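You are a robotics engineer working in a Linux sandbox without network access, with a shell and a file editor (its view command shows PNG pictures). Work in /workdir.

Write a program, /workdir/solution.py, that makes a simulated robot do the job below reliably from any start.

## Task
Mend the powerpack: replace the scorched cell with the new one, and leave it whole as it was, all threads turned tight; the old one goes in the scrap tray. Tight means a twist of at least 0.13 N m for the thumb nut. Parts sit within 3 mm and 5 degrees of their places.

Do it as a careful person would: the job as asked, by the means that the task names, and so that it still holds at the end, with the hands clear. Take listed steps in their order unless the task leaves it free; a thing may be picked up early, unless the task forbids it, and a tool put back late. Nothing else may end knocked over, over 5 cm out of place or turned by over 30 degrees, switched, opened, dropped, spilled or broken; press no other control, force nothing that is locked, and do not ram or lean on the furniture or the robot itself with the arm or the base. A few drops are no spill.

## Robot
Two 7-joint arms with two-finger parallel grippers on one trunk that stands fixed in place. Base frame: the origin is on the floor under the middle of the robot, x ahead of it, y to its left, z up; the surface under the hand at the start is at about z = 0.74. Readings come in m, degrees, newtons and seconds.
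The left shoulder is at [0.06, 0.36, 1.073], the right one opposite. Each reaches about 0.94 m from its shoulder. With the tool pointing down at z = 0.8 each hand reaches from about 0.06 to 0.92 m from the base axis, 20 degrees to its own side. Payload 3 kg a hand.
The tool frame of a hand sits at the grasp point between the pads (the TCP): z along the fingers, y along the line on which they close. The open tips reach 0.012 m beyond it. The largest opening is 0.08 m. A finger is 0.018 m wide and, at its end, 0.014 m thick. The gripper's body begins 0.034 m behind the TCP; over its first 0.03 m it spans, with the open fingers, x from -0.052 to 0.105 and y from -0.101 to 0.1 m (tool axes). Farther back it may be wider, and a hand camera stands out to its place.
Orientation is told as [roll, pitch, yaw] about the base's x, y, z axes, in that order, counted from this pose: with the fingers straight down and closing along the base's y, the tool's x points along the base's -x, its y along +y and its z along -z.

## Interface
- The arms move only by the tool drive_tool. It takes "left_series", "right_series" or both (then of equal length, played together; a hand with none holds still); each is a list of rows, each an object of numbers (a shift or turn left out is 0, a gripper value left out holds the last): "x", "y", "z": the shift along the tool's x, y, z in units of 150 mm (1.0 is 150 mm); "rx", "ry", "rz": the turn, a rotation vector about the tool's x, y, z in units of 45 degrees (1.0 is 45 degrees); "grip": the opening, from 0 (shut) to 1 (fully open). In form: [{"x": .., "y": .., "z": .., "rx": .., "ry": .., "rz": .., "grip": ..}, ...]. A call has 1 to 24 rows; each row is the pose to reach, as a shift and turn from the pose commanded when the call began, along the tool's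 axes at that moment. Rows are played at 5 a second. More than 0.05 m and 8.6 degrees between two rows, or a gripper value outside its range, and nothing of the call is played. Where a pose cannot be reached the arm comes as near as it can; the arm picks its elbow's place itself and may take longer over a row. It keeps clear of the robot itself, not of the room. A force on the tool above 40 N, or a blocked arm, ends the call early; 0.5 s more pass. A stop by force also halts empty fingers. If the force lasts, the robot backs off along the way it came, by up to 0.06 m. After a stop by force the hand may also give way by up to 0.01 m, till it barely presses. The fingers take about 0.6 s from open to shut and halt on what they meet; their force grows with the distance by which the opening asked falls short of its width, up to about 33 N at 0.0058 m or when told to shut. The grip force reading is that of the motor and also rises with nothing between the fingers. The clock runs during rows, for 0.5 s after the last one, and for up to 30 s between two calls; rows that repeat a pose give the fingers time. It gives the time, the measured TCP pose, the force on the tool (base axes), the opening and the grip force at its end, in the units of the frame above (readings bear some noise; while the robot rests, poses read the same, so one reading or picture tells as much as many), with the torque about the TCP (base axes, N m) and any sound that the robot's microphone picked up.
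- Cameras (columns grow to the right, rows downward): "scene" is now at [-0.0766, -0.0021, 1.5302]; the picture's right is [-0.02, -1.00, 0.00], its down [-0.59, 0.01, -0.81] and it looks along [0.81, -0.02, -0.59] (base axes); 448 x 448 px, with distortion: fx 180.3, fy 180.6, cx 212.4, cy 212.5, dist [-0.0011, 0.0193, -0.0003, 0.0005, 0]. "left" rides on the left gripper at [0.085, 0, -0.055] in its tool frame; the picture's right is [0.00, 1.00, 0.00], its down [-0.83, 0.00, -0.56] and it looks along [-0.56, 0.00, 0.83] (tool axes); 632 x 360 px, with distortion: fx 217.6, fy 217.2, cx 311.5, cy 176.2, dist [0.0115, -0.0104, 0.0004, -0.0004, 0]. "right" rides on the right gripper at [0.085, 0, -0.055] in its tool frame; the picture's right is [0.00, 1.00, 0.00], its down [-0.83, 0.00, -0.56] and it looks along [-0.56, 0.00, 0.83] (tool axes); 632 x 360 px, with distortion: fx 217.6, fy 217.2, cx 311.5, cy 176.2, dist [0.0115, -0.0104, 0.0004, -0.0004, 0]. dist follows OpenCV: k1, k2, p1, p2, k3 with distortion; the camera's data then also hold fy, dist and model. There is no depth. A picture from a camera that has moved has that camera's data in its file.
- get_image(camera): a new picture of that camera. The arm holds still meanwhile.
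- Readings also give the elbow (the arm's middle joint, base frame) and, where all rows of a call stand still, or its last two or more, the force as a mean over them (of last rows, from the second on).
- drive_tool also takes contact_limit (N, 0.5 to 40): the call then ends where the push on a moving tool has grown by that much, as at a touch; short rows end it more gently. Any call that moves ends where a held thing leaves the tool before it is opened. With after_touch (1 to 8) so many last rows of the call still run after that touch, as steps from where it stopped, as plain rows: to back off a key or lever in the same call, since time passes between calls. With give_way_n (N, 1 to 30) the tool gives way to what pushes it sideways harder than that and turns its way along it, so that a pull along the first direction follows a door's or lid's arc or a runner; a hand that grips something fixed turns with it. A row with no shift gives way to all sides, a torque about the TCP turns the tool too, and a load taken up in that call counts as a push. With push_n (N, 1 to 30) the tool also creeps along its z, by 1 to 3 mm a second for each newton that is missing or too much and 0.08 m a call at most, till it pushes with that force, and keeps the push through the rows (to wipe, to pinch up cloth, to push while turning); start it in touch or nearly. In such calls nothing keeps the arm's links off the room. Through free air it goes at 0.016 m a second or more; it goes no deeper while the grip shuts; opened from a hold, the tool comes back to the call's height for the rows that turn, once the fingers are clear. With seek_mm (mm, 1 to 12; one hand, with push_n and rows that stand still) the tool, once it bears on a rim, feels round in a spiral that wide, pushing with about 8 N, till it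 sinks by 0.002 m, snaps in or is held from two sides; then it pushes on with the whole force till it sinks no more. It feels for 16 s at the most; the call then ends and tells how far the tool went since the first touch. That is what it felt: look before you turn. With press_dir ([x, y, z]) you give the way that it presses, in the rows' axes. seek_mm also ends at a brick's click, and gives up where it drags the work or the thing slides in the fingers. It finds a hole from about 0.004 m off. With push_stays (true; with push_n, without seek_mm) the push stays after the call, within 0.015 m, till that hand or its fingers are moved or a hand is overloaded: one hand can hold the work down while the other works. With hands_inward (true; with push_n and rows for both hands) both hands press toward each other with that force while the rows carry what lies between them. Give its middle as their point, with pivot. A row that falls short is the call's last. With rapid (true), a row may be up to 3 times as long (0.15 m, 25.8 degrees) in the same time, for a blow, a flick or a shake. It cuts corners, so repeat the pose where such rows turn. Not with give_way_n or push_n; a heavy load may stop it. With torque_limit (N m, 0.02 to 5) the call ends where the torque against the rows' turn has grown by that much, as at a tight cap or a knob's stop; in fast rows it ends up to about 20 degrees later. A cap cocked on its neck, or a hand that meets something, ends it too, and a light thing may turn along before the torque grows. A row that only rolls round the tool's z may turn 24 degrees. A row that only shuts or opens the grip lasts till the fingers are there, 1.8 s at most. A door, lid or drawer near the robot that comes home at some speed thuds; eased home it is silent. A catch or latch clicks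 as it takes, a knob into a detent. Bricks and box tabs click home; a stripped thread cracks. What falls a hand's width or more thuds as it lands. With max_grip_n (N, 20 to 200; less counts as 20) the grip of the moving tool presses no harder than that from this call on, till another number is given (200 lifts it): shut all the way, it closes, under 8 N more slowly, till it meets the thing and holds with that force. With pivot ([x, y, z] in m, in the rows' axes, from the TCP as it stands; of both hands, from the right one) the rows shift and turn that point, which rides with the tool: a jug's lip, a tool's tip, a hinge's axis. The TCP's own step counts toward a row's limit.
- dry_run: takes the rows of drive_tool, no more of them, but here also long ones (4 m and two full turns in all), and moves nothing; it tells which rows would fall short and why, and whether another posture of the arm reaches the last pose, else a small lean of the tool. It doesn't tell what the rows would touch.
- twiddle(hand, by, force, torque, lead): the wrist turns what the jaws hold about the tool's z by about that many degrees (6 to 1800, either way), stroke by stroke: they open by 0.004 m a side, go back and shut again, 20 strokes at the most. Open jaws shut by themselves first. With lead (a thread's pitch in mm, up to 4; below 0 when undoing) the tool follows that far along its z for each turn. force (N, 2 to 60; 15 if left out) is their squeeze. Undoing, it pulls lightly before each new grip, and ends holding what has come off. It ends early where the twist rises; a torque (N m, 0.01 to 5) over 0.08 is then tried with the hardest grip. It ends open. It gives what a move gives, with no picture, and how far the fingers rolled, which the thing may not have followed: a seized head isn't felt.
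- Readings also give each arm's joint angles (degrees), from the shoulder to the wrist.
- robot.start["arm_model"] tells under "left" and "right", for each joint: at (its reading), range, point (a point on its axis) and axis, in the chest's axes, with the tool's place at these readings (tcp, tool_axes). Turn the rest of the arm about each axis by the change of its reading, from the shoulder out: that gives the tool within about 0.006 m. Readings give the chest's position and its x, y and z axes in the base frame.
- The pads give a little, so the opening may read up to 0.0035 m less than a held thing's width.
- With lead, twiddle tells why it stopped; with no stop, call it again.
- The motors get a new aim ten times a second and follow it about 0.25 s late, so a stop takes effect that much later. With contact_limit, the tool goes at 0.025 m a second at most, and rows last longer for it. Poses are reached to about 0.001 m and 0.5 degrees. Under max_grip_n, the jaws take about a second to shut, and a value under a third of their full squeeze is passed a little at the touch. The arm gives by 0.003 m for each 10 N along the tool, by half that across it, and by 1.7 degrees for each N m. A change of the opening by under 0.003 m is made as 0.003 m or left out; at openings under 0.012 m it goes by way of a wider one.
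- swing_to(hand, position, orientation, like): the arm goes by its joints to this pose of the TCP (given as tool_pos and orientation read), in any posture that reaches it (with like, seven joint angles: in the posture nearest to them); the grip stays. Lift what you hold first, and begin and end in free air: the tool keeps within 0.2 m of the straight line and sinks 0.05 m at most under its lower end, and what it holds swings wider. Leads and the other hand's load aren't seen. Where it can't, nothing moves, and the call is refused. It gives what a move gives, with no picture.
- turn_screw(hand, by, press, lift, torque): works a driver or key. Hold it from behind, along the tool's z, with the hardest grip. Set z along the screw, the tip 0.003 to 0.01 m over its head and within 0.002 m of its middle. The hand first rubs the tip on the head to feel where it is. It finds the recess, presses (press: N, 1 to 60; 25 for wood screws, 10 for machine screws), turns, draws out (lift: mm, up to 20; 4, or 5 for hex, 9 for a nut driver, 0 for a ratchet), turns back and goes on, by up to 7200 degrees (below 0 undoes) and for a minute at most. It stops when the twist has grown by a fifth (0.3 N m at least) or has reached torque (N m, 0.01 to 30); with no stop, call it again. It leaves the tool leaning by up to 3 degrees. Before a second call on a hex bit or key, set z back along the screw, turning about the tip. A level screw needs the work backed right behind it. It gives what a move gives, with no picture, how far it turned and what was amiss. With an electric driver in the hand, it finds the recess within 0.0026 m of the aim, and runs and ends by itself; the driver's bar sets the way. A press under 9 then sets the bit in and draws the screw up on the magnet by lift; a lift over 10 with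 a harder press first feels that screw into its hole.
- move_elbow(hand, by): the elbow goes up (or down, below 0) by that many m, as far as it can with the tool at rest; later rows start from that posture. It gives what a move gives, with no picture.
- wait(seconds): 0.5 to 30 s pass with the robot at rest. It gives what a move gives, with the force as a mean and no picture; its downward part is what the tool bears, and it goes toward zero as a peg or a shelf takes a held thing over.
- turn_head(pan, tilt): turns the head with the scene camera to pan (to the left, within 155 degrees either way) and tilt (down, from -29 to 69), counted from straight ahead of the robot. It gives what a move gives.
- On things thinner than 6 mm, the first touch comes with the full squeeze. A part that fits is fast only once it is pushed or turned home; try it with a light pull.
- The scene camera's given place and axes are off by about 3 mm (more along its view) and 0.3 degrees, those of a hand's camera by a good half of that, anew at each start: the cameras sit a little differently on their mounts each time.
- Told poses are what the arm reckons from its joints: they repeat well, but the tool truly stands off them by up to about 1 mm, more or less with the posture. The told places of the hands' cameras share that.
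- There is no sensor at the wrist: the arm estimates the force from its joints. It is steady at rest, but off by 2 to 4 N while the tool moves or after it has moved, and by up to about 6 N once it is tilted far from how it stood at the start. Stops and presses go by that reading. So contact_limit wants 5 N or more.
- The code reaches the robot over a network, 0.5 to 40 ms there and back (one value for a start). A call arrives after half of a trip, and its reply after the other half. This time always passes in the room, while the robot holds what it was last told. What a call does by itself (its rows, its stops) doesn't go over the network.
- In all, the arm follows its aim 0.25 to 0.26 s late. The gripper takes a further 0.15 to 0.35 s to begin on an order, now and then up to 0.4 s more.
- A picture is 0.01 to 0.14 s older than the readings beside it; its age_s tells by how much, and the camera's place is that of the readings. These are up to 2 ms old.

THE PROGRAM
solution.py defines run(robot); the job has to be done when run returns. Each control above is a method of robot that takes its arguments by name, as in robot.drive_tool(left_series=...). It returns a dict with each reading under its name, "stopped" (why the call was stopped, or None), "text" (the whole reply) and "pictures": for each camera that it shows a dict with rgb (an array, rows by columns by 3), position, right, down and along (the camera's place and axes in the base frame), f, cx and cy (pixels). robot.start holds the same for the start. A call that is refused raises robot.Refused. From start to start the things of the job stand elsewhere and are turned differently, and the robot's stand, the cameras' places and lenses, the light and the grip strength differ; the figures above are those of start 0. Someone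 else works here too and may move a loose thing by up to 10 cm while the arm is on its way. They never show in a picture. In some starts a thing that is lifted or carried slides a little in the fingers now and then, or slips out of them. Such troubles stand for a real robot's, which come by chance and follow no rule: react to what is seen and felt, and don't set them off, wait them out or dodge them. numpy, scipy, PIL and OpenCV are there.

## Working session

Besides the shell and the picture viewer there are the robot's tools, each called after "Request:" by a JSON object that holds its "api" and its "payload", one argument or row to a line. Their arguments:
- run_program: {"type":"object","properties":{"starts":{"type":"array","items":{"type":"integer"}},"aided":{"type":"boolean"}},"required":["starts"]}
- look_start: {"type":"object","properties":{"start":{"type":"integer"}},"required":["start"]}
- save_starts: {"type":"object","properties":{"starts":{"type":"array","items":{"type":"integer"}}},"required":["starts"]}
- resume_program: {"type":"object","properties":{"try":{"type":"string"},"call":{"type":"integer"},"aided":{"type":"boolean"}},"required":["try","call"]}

Start 0 reads:
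t: 0.0
left_tool_pos: [0.6819, 0.136, 1.0042]
left_orientation: [0.0, 0.0, 0.0]
left_force: [0.0, 0.0, 0.0]
left_ft_torque: [0.0, 0.0, 0.0]
left_finger_gap: 0.08
left_grip_force: 0.0
left_joint angles: [16.7, 23.0, 3.6, 97.1, -1.6, 60.0, 20.8]
left_elbow: [0.249, 0.2981, 1.3321]
right_tool_pos: [0.6131, -0.334, 1.0522]
right_orientation: [0.0, 0.0, 0.0]
right_force: [0.0, 0.0, 0.0]
right_ft_torque: [0.0, 0.0, 0.0]
right_finger_gap: 0.08
right_grip_force: 0.1
right_joint angles: [3.0, 2.1, -0.3, 118.9, 0.0, 59.0, 2.7]
right_elbow: [0.154, -0.3559, 1.3859]
chest position: [-0.0001, 0.0, 1.0732]
chest axes: [[1.0, 0.0, 0.0], [0.0, 1.0, 0.0], [0.0, 0.0, 1.0]]
head pan, tilt: [-1.4, 36.0]
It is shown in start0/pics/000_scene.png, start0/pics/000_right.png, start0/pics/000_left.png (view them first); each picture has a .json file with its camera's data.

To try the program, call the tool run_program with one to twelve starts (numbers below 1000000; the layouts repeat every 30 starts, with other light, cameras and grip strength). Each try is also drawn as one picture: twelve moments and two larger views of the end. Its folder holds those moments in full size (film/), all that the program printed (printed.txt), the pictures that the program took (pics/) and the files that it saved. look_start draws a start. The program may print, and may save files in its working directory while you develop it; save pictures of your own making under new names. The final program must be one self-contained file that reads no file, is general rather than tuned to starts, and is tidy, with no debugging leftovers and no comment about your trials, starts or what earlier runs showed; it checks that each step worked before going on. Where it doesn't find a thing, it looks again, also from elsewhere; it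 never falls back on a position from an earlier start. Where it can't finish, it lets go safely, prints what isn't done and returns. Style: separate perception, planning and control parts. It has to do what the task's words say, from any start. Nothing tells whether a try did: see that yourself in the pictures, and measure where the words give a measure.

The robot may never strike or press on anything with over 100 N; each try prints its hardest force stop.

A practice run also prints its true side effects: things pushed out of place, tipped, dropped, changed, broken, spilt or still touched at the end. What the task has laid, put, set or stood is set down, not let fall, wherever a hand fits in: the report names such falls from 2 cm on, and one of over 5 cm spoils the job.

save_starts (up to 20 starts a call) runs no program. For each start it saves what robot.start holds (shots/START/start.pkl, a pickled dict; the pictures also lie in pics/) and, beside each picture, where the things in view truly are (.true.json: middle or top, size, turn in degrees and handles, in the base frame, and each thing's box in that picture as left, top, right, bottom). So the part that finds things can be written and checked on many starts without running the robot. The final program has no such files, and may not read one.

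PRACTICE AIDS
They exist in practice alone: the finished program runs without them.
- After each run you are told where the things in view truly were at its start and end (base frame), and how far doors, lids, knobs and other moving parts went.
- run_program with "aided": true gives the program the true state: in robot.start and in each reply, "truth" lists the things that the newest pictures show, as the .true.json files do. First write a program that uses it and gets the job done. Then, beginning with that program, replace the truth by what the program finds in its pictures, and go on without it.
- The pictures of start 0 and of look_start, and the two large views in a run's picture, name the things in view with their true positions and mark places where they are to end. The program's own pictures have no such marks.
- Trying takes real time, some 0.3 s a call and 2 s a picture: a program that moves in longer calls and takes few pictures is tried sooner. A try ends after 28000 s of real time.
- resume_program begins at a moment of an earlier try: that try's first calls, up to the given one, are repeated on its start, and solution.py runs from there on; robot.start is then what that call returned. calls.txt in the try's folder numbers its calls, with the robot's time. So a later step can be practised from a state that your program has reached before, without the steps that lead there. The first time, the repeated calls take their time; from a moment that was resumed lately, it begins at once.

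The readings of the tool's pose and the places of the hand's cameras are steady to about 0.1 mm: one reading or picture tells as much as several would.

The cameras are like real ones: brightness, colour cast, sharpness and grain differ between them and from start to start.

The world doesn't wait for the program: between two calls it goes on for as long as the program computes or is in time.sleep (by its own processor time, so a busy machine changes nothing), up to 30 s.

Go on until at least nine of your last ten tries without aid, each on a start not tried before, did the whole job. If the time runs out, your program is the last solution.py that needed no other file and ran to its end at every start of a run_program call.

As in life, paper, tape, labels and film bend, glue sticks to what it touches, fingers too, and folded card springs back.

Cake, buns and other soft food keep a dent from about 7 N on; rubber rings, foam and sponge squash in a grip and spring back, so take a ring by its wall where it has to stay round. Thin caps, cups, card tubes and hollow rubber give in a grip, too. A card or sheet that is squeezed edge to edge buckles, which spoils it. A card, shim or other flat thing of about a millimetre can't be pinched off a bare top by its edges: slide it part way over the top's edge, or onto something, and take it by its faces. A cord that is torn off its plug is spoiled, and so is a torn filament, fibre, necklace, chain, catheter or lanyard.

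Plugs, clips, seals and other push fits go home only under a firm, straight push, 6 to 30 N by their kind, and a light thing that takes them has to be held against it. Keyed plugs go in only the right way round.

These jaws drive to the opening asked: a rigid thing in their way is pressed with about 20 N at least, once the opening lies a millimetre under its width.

```bash
cd /workdir; ls -laR . | head -60; nproc; free -g; python3 -c "import cv2, scipy, numpy; print(cv2.__version__, scipy.__version__, numpy.__version__)"; python3 --version
```

```text
.:
total 16
drwxr-xr-x  4 agent agent 4096 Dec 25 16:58 .
drwxr-xr-x 22 root  root  4096 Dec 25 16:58 ..
drwxr-xr-x  2 agent agent 4096 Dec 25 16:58 pics
drwxr-xr-x  3 agent agent 4096 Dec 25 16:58 start0

./pics:
total 8
drwxr-xr-x 2 agent agent 4096 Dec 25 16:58 .
drwxr-xr-x 4 agent agent 4096 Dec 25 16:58 ..

./start0:
total 12
drwxr-xr-x 3 agent agent 4096 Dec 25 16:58 .
drwxr-xr-x 4 agent agent 4096 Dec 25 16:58 ..
drwxr-xr-x 2 agent agent 4096 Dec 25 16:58 pics

./start0/pics:
total 940
drwxr-xr-x 2 agent agent   4096 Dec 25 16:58 .
drwxr-xr-x 3 agent agent   4096 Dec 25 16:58 ..
-rw-r--r-- 1 agent agent    272 Jan  1  1970 000_left.json
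-rw-r--r-- 1 agent agent 333374 Jan  1  1970 000_left.png
-rw-r--r-- 1 agent agent    272 Jan  1  1970 000_right.json
-rw-r--r-- 1 agent agent 353594 Jan  1  1970 000_right.png
-rw-r--r-- 1 agent agent    280 Jan  1  1970 000_scene.json
-rw-r--r-- 1 agent agent 246246 Jan  1  1970 000_scene.png
2
               total        used        free      shared  buff/cache   available
Mem:               3           0           3           0           0           3
Swap:              0           0           0
4.12.0 1.16.1 2.3.5
Python 3.13.15
```

View /workdir/start0/pics/000_scene.png

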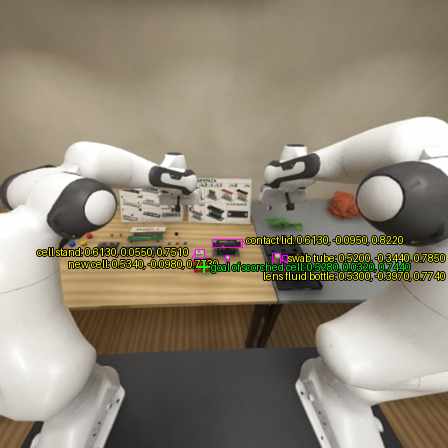

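View /workdir/start0/pics/000_right.png

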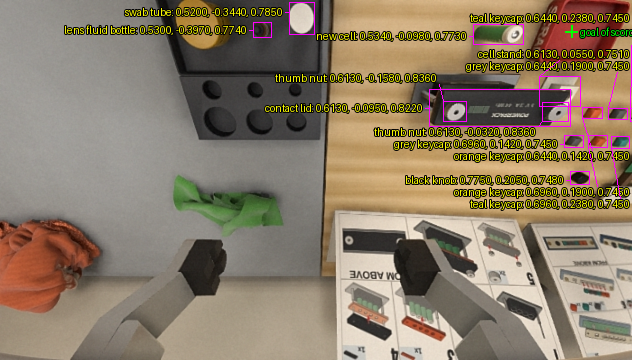

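View /workdir/start0/pics/000_left.png

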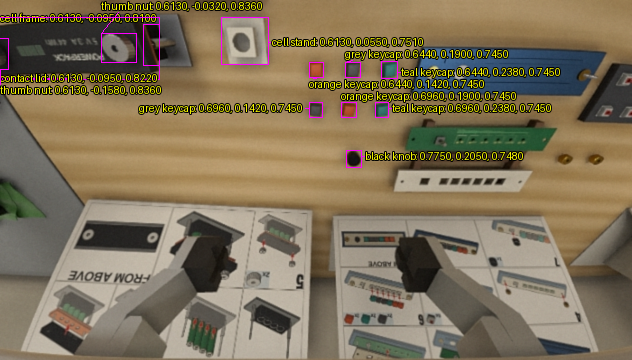

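Request:
{"api": "save_starts", "payload": {
  "starts": [0,1,2,3,4,5,6,7,8,9,10,11,12,13,14]
}}

```text
shots/0: start.pkl, pics/000_scene.true.json, pics/000_right.true.json, pics/000_left.true.json
shots/1: start.pkl, pics/000_scene.true.json, pics/000_right.true.json, pics/000_left.true.json
shots/2: start.pkl, pics/000_scene.true.json, pics/000_right.true.json, pics/000_left.true.json
shots/3: start.pkl, pics/000_scene.true.json, pics/000_right.true.json, pics/000_left.true.json
shots/4: start.pkl, pics/000_scene.true.json, pics/000_right.true.json, pics/000_left.true.json
shots/5: start.pkl, pics/000_scene.true.json, pics/000_right.true.json, pics/000_left.true.json
shots/6: start.pkl, pics/000_scene.true.json, pics/000_right.true.json, pics/000_left.true.json
shots/7: start.pkl, pics/000_scene.true.json, pics/000_right.true.json, pics/000_left.true.json
shots/8: start.pkl, pics/000_scene.true.json, pics/000_right.true.json, pics/000_left.true.json
shots/9: start.pkl, pics/000_scene.true.json, pics/000_right.true.json, pics/000_left.true.json
shots/10: start.pkl, pics/000_scene.true.json, pics/000_right.true.json, pics/000_left.true.json
shots/11: start.pkl, pics/000_scene.true.json, pics/000_right.true.json, pics/000_left.true.json
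shots/12: start.pkl, pics/000_scene.true.json, pics/000_right.true.json, pics/000_left.true.json
shots/13: start.pkl, pics/000_scene.true.json, pics/000_right.true.json, pics/000_left.true.json
shots/14: start.pkl, pics/000_scene.true.json, pics/000_right.true.json, pics/000_left.true.json
```

```bash
cd /workdir; cat start0/pics/*.json; ls -R shots | head -40
```

```text
{"position": [0.5967, 0.1346, 1.0592], "right": [-0.0009, 1.0, -0.0], "down": [0.8269, 0.0007, 0.5624], "along": [0.5624, 0.0005, -0.8269], "f": 217.6, "cx": 311.5, "cy": 176.2, "fy": 217.2, "dist": [0.0115, -0.0104, 0.0004, -0.0004, 0], "model": "radial", "age_s": 0.016}{"position": [0.5296, -0.333, 1.1065], "right": [-0.0011, 1.0, 0.0002], "down": [0.827, 0.0008, 0.5622], "along": [0.5622, 0.0007, -0.827], "f": 217.6, "cx": 311.5, "cy": 176.2, "fy": 217.2, "dist": [0.0115, -0.0104, 0.0004, -0.0004, 0], "model": "radial", "age_s": 0.022}{"position": [-0.0766, -0.0021, 1.5302], "right": [-0.0241, -0.9997, 0.0], "down": [-0.5881, 0.0142, -0.8086], "along": [0.8084, -0.0195, -0.5883], "f": 180.3, "cx": 212.4, "cy": 212.5, "fy": 180.6, "dist": [-0.0011, 0.0193, -0.0003, 0.0005, 0], "model": "radial", "age_s": 0.031}shots:
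0
1
10
11
12
13
14
2
3
4
5
6
7
8
9

shots/0:
pics
start.pkl

shots/0/pics:
000_left.json
000_left.png
000_left.true.json
000_right.json
000_right.png
000_right.true.json
000_scene.json
000_scene.png
000_scene.true.json

shots/1:
pics
start.pkl

shots/1/pics:
000_left.json
000_left.png
000_left.true.json
```

```bash
cd /workdir; for c in scene right left; do echo $c; python3 -c "
import json
d=json.load(open('shots/0/pics/000_$c.true.json'))
if isinstance(d,dict):
    for k,v in d.items():
        if isinstance(v,list):
            print(k)
            for x in v: print('  ',x)
        else: print(k,v)
else:
    for x in d: print(x)
"; done; python3 -c "
import pickle
d=pickle.load(open('shots/0/start.pkl','rb'))
for k,v in d.items():
    if k!='pictures': print(k,':',v)
for k,v in d['pictures'].items(): print(k,{a:(b if a!='rgb' else b.shape) for a,b in v.items()})
"
```

```text
scene
time_s 0.0
things
   {'name': 'cell frame', 'centre': [0.613, -0.095, 0.81], 'size': [0.146, 0.034, 0.009], 'yaw': -90.0, 'tilt': 0, 'foot_top_z': [0.806, 0.815]}
   {'name': 'contact lid', 'centre': [0.613, -0.095, 0.822], 'size': [0.156, 0.044, 0.015], 'yaw': -90.0, 'tilt': 0, 'foot_top_z': [0.815, 0.83], 'box': [212, 239, 242, 247]}
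   {'name': 'new cell', 'centre': [0.534, -0.098, 0.773], 'size': [0.018, 0.018, 0.066], 'yaw': 146.0, 'tilt': 0, 'foot_top_z': [0.74, 0.806], 'box': [225, 255, 229, 266]}
   {'name': 'thumb nut', 'centre': [0.613, -0.032, 0.836], 'size': [0.021, 0.021, 0.013], 'yaw': -90.0, 'tilt': 0, 'foot_top_z': [0.83, 0.843]}
   {'name': 'thumb nut', 'centre': [0.613, -0.158, 0.836], 'size': [0.021, 0.021, 0.013], 'yaw': -90.0, 'tilt': 0, 'foot_top_z': [0.83, 0.843]}
   {'name': 'scrap tray', 'top': [0.528, 0.032, 0.744], 'size': [0.068, 0.092], 'yaw': 3.0}
   {'name': 'grey keycap', 'centre': [0.696, 0.142, 0.745], 'size': [0.018, 0.018, 0.011], 'yaw': -97.0, 'tilt': 0, 'foot_top_z': [0.74, 0.751]}
   {'name': 'orange keycap', 'centre': [0.644, 0.142, 0.745], 'size': [0.018, 0.018, 0.011], 'yaw': -90.0, 'tilt': 0, 'foot_top_z': [0.74, 0.751]}
   {'name': 'orange keycap', 'centre': [0.696, 0.19, 0.745], 'size': [0.018, 0.018, 0.011], 'yaw': -97.0, 'tilt': 0, 'foot_top_z': [0.74, 0.751]}
   {'name': 'grey keycap', 'centre': [0.644, 0.19, 0.745], 'size': [0.018, 0.018, 0.011], 'yaw': -90.0, 'tilt': 0, 'foot_top_z': [0.74, 0.751]}
   {'name': 'cell stand', 'centre': [0.613, 0.055, 0.751], 'size': [0.05, 0.05, 0.022], 'yaw': -90.0, 'tilt': 0, 'foot_top_z': [0.74, 0.762], 'box': [195, 249, 204, 258]}
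   {'name': 'teal keycap', 'centre': [0.696, 0.238, 0.745], 'size': [0.018, 0.018, 0.011], 'yaw': -83.0, 'tilt': 0, 'foot_top_z': [0.74, 0.751]}
   {'name': 'black knob', 'centre': [0.775, 0.205, 0.748], 'size': [0.022, 0.022, 0.016], 'yaw': -90.0, 'tilt': 0, 'foot_top_z': [0.74, 0.756]}
   {'name': 'teal keycap', 'centre': [0.644, 0.238, 0.745], 'size': [0.018, 0.018, 0.011], 'yaw': -83.0, 'tilt': 0, 'foot_top_z': [0.74, 0.751]}
   {'name': 'swab tube', 'centre': [0.52, -0.344, 0.785], 'size': [0.026, 0.026, 0.082], 'yaw': -90.0, 'tilt': 0, 'foot_top_z': [0.744, 0.826], 'box': [272, 253, 280, 268]}
   {'name': 'lens fluid bottle', 'centre': [0.53, -0.397, 0.774], 'size': [0.016, 0.016, 0.061], 'yaw': -90.0, 'tilt': 0, 'foot_top_z': [0.744, 0.805], 'box': [282, 255, 287, 265]}
right
time_s 0.0
things
   {'name': 'cell frame', 'centre': [0.613, -0.095, 0.81], 'size': [0.146, 0.034, 0.009], 'yaw': -90.0, 'tilt': 0, 'foot_top_z': [0.806, 0.815]}
   {'name': 'contact lid', 'centre': [0.613, -0.095, 0.822], 'size': [0.156, 0.044, 0.015], 'yaw': -90.0, 'tilt': 0, 'foot_top_z': [0.815, 0.83], 'box': [429, 89, 570, 126]}
   {'name': 'new cell', 'centre': [0.534, -0.098, 0.773], 'size': [0.018, 0.018, 0.066], 'yaw': 146.0, 'tilt': 0, 'foot_top_z': [0.74, 0.806], 'box': [473, 24, 523, 44]}
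   {'name': 'thumb nut', 'centre': [0.613, -0.032, 0.836], 'size': [0.021, 0.021, 0.013], 'yaw': -90.0, 'tilt': 0, 'foot_top_z': [0.83, 0.843], 'box': [542, 102, 568, 121]}
   {'name': 'thumb nut', 'centre': [0.613, -0.158, 0.836], 'size': [0.021, 0.021, 0.013], 'yaw': -90.0, 'tilt': 0, 'foot_top_z': [0.83, 0.843], 'box': [443, 101, 466, 121]}
   {'name': 'scrap tray', 'top': [0.528, 0.032, 0.744], 'size': [0.068, 0.092], 'yaw': 3.0}
   {'name': 'grey keycap', 'centre': [0.696, 0.142, 0.745], 'size': [0.018, 0.018, 0.011], 'yaw': -97.0, 'tilt': 0, 'foot_top_z': [0.74, 0.751], 'box': [564, 135, 583, 147]}
   {'name': 'orange keycap', 'centre': [0.644, 0.142, 0.745], 'size': [0.018, 0.018, 0.011], 'yaw': -90.0, 'tilt': 0, 'foot_top_z': [0.74, 0.751], 'box': [582, 107, 602, 118]}
   {'name': 'orange keycap', 'centre': [0.696, 0.19, 0.745], 'size': [0.018, 0.018, 0.011], 'yaw': -97.0, 'tilt': 0, 'foot_top_z': [0.74, 0.751], 'box': [588, 135, 607, 147]}
   {'name': 'grey keycap', 'centre': [0.644, 0.19, 0.745], 'size': [0.018, 0.018, 0.011], 'yaw': -90.0, 'tilt': 0, 'foot_top_z': [0.74, 0.751], 'box': [608, 108, 627, 119]}
   {'name': 'cell stand', 'centre': [0.613, 0.055, 0.751], 'size': [0.05, 0.05, 0.022], 'yaw': -90.0, 'tilt': 0, 'foot_top_z': [0.74, 0.762], 'box': [539, 76, 580, 106]}
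   {'name': 'teal keycap', 'centre': [0.696, 0.238, 0.745], 'size': [0.018, 0.018, 0.011], 'yaw': -83.0, 'tilt': 0, 'foot_top_z': [0.74, 0.751], 'box': [611, 136, 629, 148]}
   {'name': 'black knob', 'centre': [0.775, 0.205, 0.748], 'size': [0.022, 0.022, 0.016], 'yaw': -90.0, 'tilt': 0, 'foot_top_z': [0.74, 0.756], 'box': [570, 171, 589, 184]}
   {'name': 'teal keycap', 'centre': [0.644, 0.238, 0.745], 'size': [0.018, 0.018, 0.011], 'yaw': -83.0, 'tilt': 0, 'foot_top_z': [0.74, 0.751], 'box': [630, 108, 650, 121]}
   {'name': 'swab tube', 'centre': [0.52, -0.344, 0.785], 'size': [0.026, 0.026, 0.082], 'yaw': -90.0, 'tilt': 0, 'foot_top_z': [0.744, 0.826], 'box': [289, 2, 314, 34]}
   {'name': 'lens fluid bottle', 'centre': [0.53, -0.397, 0.774], 'size': [0.016, 0.016, 0.061], 'yaw': -90.0, 'tilt': 0, 'foot_top_z': [0.744, 0.805], 'box': [253, 22, 271, 37]}
left
time_s 0.0
things
   {'name': 'cell frame', 'centre': [0.613, -0.095, 0.81], 'size': [0.146, 0.034, 0.009], 'yaw': -90.0, 'tilt': 0, 'foot_top_z': [0.806, 0.815], 'box': [143, 24, 159, 65]}
   {'name': 'contact lid', 'centre': [0.613, -0.095, 0.822], 'size': [0.156, 0.044, 0.015], 'yaw': -90.0, 'tilt': 0, 'foot_top_z': [0.815, 0.83], 'box': [-26, 17, 159, 79]}
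   {'name': 'new cell', 'centre': [0.534, -0.098, 0.773], 'size': [0.018, 0.018, 0.066], 'yaw': 146.0, 'tilt': 0, 'foot_top_z': [0.74, 0.806]}
   {'name': 'thumb nut', 'centre': [0.613, -0.032, 0.836], 'size': [0.021, 0.021, 0.013], 'yaw': -90.0, 'tilt': 0, 'foot_top_z': [0.83, 0.843], 'box': [101, 33, 136, 62]}
   {'name': 'thumb nut', 'centre': [0.613, -0.158, 0.836], 'size': [0.021, 0.021, 0.013], 'yaw': -90.0, 'tilt': 0, 'foot_top_z': [0.83, 0.843], 'box': [-25, 38, 8, 69]}
   {'name': 'scrap tray', 'top': [0.528, 0.032, 0.744], 'size': [0.068, 0.092], 'yaw': 3.0}
   {'name': 'grey keycap', 'centre': [0.696, 0.142, 0.745], 'size': [0.018, 0.018, 0.011], 'yaw': -97.0, 'tilt': 0, 'foot_top_z': [0.74, 0.751], 'box': [309, 102, 322, 117]}
   {'name': 'orange keycap', 'centre': [0.644, 0.142, 0.745], 'size': [0.018, 0.018, 0.011], 'yaw': -90.0, 'tilt': 0, 'foot_top_z': [0.74, 0.751], 'box': [309, 62, 323, 77]}
   {'name': 'orange keycap', 'centre': [0.696, 0.19, 0.745], 'size': [0.018, 0.018, 0.011], 'yaw': -97.0, 'tilt': 0, 'foot_top_z': [0.74, 0.751], 'box': [341, 102, 356, 117]}
   {'name': 'grey keycap', 'centre': [0.644, 0.19, 0.745], 'size': [0.018, 0.018, 0.011], 'yaw': -90.0, 'tilt': 0, 'foot_top_z': [0.74, 0.751], 'box': [345, 62, 360, 77]}
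   {'name': 'cell stand', 'centre': [0.613, 0.055, 0.751], 'size': [0.05, 0.05, 0.022], 'yaw': -90.0, 'tilt': 0, 'foot_top_z': [0.74, 0.762], 'box': [221, 17, 268, 64]}
   {'name': 'teal keycap', 'centre': [0.696, 0.238, 0.745], 'size': [0.018, 0.018, 0.011], 'yaw': -83.0, 'tilt': 0, 'foot_top_z': [0.74, 0.751], 'box': [375, 102, 388, 117]}
   {'name': 'black knob', 'centre': [0.775, 0.205, 0.748], 'size': [0.022, 0.022, 0.016], 'yaw': -90.0, 'tilt': 0, 'foot_top_z': [0.74, 0.756], 'box': [346, 150, 361, 167]}
   {'name': 'teal keycap', 'centre': [0.644, 0.238, 0.745], 'size': [0.018, 0.018, 0.011], 'yaw': -83.0, 'tilt': 0, 'foot_top_z': [0.74, 0.751], 'box': [381, 61, 397, 78]}
   {'name': 'swab tube', 'centre': [0.52, -0.344, 0.785], 'size': [0.026, 0.026, 0.082], 'yaw': -90.0, 'tilt': 0, 'foot_top_z': [0.744, 0.826]}
   {'name': 'lens fluid bottle', 'centre': [0.53, -0.397, 0.774], 'size': [0.016, 0.016, 0.061], 'yaw': -90.0, 'tilt': 0, 'foot_top_z': [0.744, 0.805]}
stopped : None
text : t: 0.0
left_tool_pos: [0.6819, 0.136, 1.0042]
left_orientation: [0.0, 0.0, 0.0]
left_force: [0.0, 0.0, 0.0]
left_ft_torque: [0.0, 0.0, 0.0]
left_finger_gap: 0.08
left_grip_force: 0.0
left_joint angles: [16.7, 23.0, 3.6, 97.1, -1.6, 60.0, 20.8]
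left_elbow: [0.249, 0.2981, 1.3321]
right_tool_pos: [0.6131, -0.334, 1.0522]
right_orientation: [0.0, 0.0, 0.0]
right_force: [0.0, 0.0, 0.0]
right_ft_torque: [0.0, 0.0, 0.0]
right_finger_gap: 0.08
right_grip_force: 0.1
right_joint angles: [3.0, 2.1, -0.3, 118.9, 0.0, 59.0, 2.7]
right_elbow: [0.154, -0.3559, 1.3859]
chest position: [-0.0001, 0.0, 1.0732]
chest axes: [[1.0, 0.0, 0.0], [0.0, 1.0, 0.0], [0.0, 0.0, 1.0]]
head pan, tilt: [-1.4, 36.0]
t : 0.0
left_tool_pos : [0.6819, 0.136, 1.0042]
left_orientation : [0.0, 0.0, 0.0]
left_force : [0.0, 0.0, 0.0]
left_ft_torque : [0.0, 0.0, 0.0]
left_finger_gap : 0.08
left_grip_force : 0.0
left_joint angles : [16.7, 23.0, 3.6, 97.1, -1.6, 60.0, 20.8]
left_elbow : [0.249, 0.2981, 1.3321]
right_tool_pos : [0.6131, -0.334, 1.0522]
right_orientation : [0.0, 0.0, 0.0]
right_force : [0.0, 0.0, 0.0]
right_ft_torque : [0.0, 0.0, 0.0]
right_finger_gap : 0.08
right_grip_force : 0.1
right_joint angles : [3.0, 2.1, -0.3, 118.9, 0.0, 59.0, 2.7]
right_elbow : [0.154, -0.3559, 1.3859]
chest position : [-0.0001, 0.0, 1.0732]
chest axes : [[1.0, 0.0, 0.0], [0.0, 1.0, 0.0], [0.0, 0.0, 1.0]]
head pan, tilt : [-1.4, 36.0]
arm_model : {'left': {'at': [16.67, 22.98, 3.59, 97.09, -1.64, 59.96, 20.8], 'range': [[-164.0, 164.0], [-99.0, 99.0], [-164.0, 164.0], [6.0, 174.0], [-164.0, 164.0], [-33.0, 179.0], [-209.0, 119.0]], 'point': [[0.06, 0.36, 0.0], [0.06, 0.36, 0.0], [0.1782, 0.3246, 0.2909], [0.2493, 0.2979, 0.2588], [0.5995, 0.1674, 0.1381], [0.5995, 0.1674, 0.1381], [0.6818, 0.1362, 0.0311]], 'axis': [[0.0, 0.0, -1.0], [0.2869, 0.958, 0.0], [-0.3739, 0.112, -0.9207], [0.3416, 0.9395, -0.0245], [-0.8095, 0.3074, 0.5003], [0.3552, 0.9348, 0.0003], [-0.0005, -0.0001, 1.0]], 'slides': [False, False, False, False, False, False, False], 'tcp': [0.6819,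 0.1362, -0.0689], 'tool_axes': [[-1.0, 0.0001, -0.0005], [0.0001, 1.0, 0.0001], [0.0005, 0.0001, -1.0]]}, 'right': {'at': [3.01, 2.09, -0.34, 118.86, 0.02, 59.04, 2.67], 'range': [[-164.0, 164.0], [-99.0, 99.0], [-164.0, 164.0], [6.0, 174.0], [-164.0, 164.0], [-33.0, 179.0], [-209.0, 119.0]], 'point': [[0.06, -0.36, 0.0], [0.06, -0.36, 0.0], [0.0715, -0.3594, 0.3158], [0.1539, -0.3556, 0.3128], [0.5252, -0.3382, 0.1861], [0.5252, -0.3382, 0.1861], [0.6131, -0.3341, 0.0791]], 'axis': [[0.0, 0.0, 1.0], [-0.0525, 0.9986, 0.0], [0.0364, 0.0019, 0.9993], [-0.0466, 0.9989, -0.0002], [0.8567, 0.0399, -0.5143], [-0.0465, 0.9989, 0.0], [0.0002, 0.0001, -1.0]], 'slides': [False, False, False, False, False, False, False], 'tcp': [0.6131, -0.3341, -0.0209], 'tool_axes': [[-1.0, 0.0002, -0.0002], [0.0002, 1.0, 0.0001], [0.0002, 0.0001, -1.0]]}}
scene {'position': array([-0.0766, -0.0021,  1.5302]), 'right': array([-0.0241, -0.9997,  0.    ]), 'down': array([-0.5881,  0.0142, -0.8086]), 'along': array([ 0.8084, -0.0195, -0.5883]), 'f': 180.3, 'cx': 212.4, 'cy': 212.5, 'fy': 180.6, 'dist': array([-0.0011,  0.0193, -0.0003,  0.0005,  0.    ]), 'model': 'radial', 'age_s': 0.031, 'rgb': (448, 448, 3)}
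right {'position': array([ 0.5296, -0.333 ,  1.1065]), 'right': array([-1.1e-03,  1.0e+00,  2.0e-04]), 'down': array([8.270e-01, 8.000e-04, 5.622e-01]), 'along': array([ 5.622e-01,  7.000e-04, -8.270e-01]), 'f': 217.6, 'cx': 311.5, 'cy': 176.2, 'fy': 217.2, 'dist': array([ 0.0115, -0.0104,  0.0004, -0.0004,  0.    ]), 'model': 'radial', 'age_s': 0.022, 'rgb': (360, 632, 3)}
left {'position': array([0.5967, 0.1346, 1.0592]), 'right': array([-9.e-04,  1.e+00, -0.e+00]), 'down': array([8.269e-01, 7.000e-04, 5.624e-01]), 'along': array([ 5.624e-01,  5.000e-04, -8.269e-01]), 'f': 217.6, 'cx': 311.5, 'cy': 176.2, 'fy': 217.2, 'dist': array([ 0.0115, -0.0104,  0.0004, -0.0004,  0.    ]), 'model': 'radial', 'age_s': 0.016, 'rgb': (360, 632, 3)}
```

Request:
{"api": "look_start", "payload": {
  "start": 1
}}

```text
t: 0.0
left_tool_pos: [0.543, 0.1765, 1.0858]
left_orientation: [0.0, 0.0, 0.1]
left_force: [0.0, 0.0, 0.0]
left_ft_torque: [0.0, 0.0, 0.0]
left_finger_gap: 0.08
left_grip_force: 0.1
left_joint angles: [14.9, -5.9, 5.8, 123.1, 0.6, 62.7, 20.5]
left_elbow: [0.1049, 0.3391, 1.3961]
right_tool_pos: [0.4976, -0.2715, 1.037]
right_orientation: [0.0, 0.0, 0.1]
right_force: [0.0, 0.0, 0.0]
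right_ft_torque: [0.0, 0.0, 0.0]
right_finger_gap: 0.08
right_grip_force: 0.0
right_joint angles: [5.9, -15.1, 5.4, 140.5, 1.7, 54.6, 10.0]
right_elbow: [0.056, -0.353, 1.3992]
chest position: [-0.0, 0.0001, 1.0729]
chest axes: [[1.0, 0.0004, 0.0], [-0.0004, 1.0, 0.0], [0.0, 0.0, 1.0]]
head pan, tilt: [-7.2, 59.7]
pictures: runs/002_start1/pics/000_scene.png, runs/002_start1/pics/000_right.png, runs/002_start1/pics/000_left.png
```

View /workdir/runs/002_start1/pics/000_scene.png

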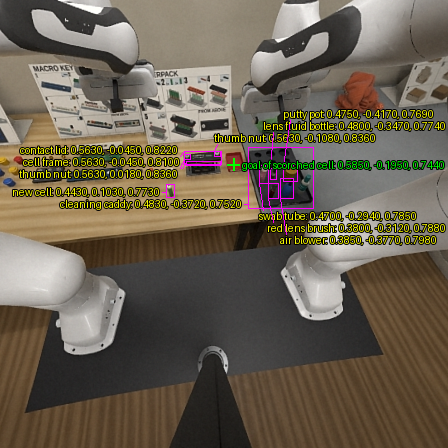

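View /workdir/runs/002_start1/pics/000_right.png

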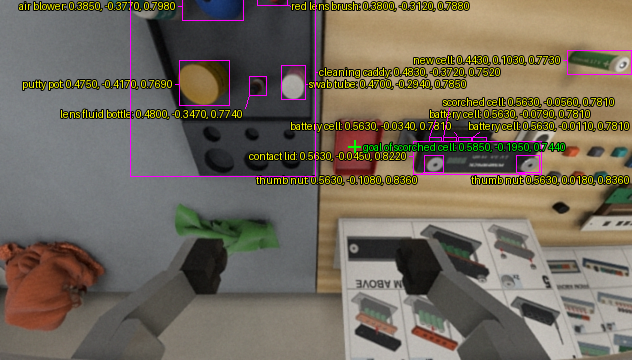

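Request:
{"api": "save_starts", "payload": {
  "starts": [15,16,17,18,19,20,21,22,23,24,25,26,27,28,29]
}}

```text
shots/15: start.pkl, pics/000_scene.true.json, pics/000_right.true.json, pics/000_left.true.json
shots/16: start.pkl, pics/000_scene.true.json, pics/000_right.true.json, pics/000_left.true.json
shots/17: start.pkl, pics/000_scene.true.json, pics/000_right.true.json, pics/000_left.true.json
shots/18: start.pkl, pics/000_scene.true.json, pics/000_right.true.json, pics/000_left.true.json
shots/19: start.pkl, pics/000_scene.true.json, pics/000_right.true.json, pics/000_left.true.json
shots/20: start.pkl, pics/000_scene.true.json, pics/000_right.true.json, pics/000_left.true.json
shots/21: start.pkl, pics/000_scene.true.json, pics/000_right.true.json, pics/000_left.true.json
shots/22: start.pkl, pics/000_scene.true.json, pics/000_right.true.json, pics/000_left.true.json
shots/23: start.pkl, pics/000_scene.true.json, pics/000_right.true.json, pics/000_left.true.json
shots/24: start.pkl, pics/000_scene.true.json, pics/000_right.true.json, pics/000_left.true.json
shots/25: start.pkl, pics/000_scene.true.json, pics/000_right.true.json, pics/000_left.true.json
shots/26: start.pkl, pics/000_scene.true.json, pics/000_right.true.json, pics/000_left.true.json
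shots/27: start.pkl, pics/000_scene.true.json, pics/000_right.true.json, pics/000_left.true.json
shots/28: start.pkl, pics/000_scene.true.json, pics/000_right.true.json, pics/000_left.true.json
shots/29: start.pkl, pics/000_scene.true.json, pics/000_right.true.json, pics/000_left.true.json
```

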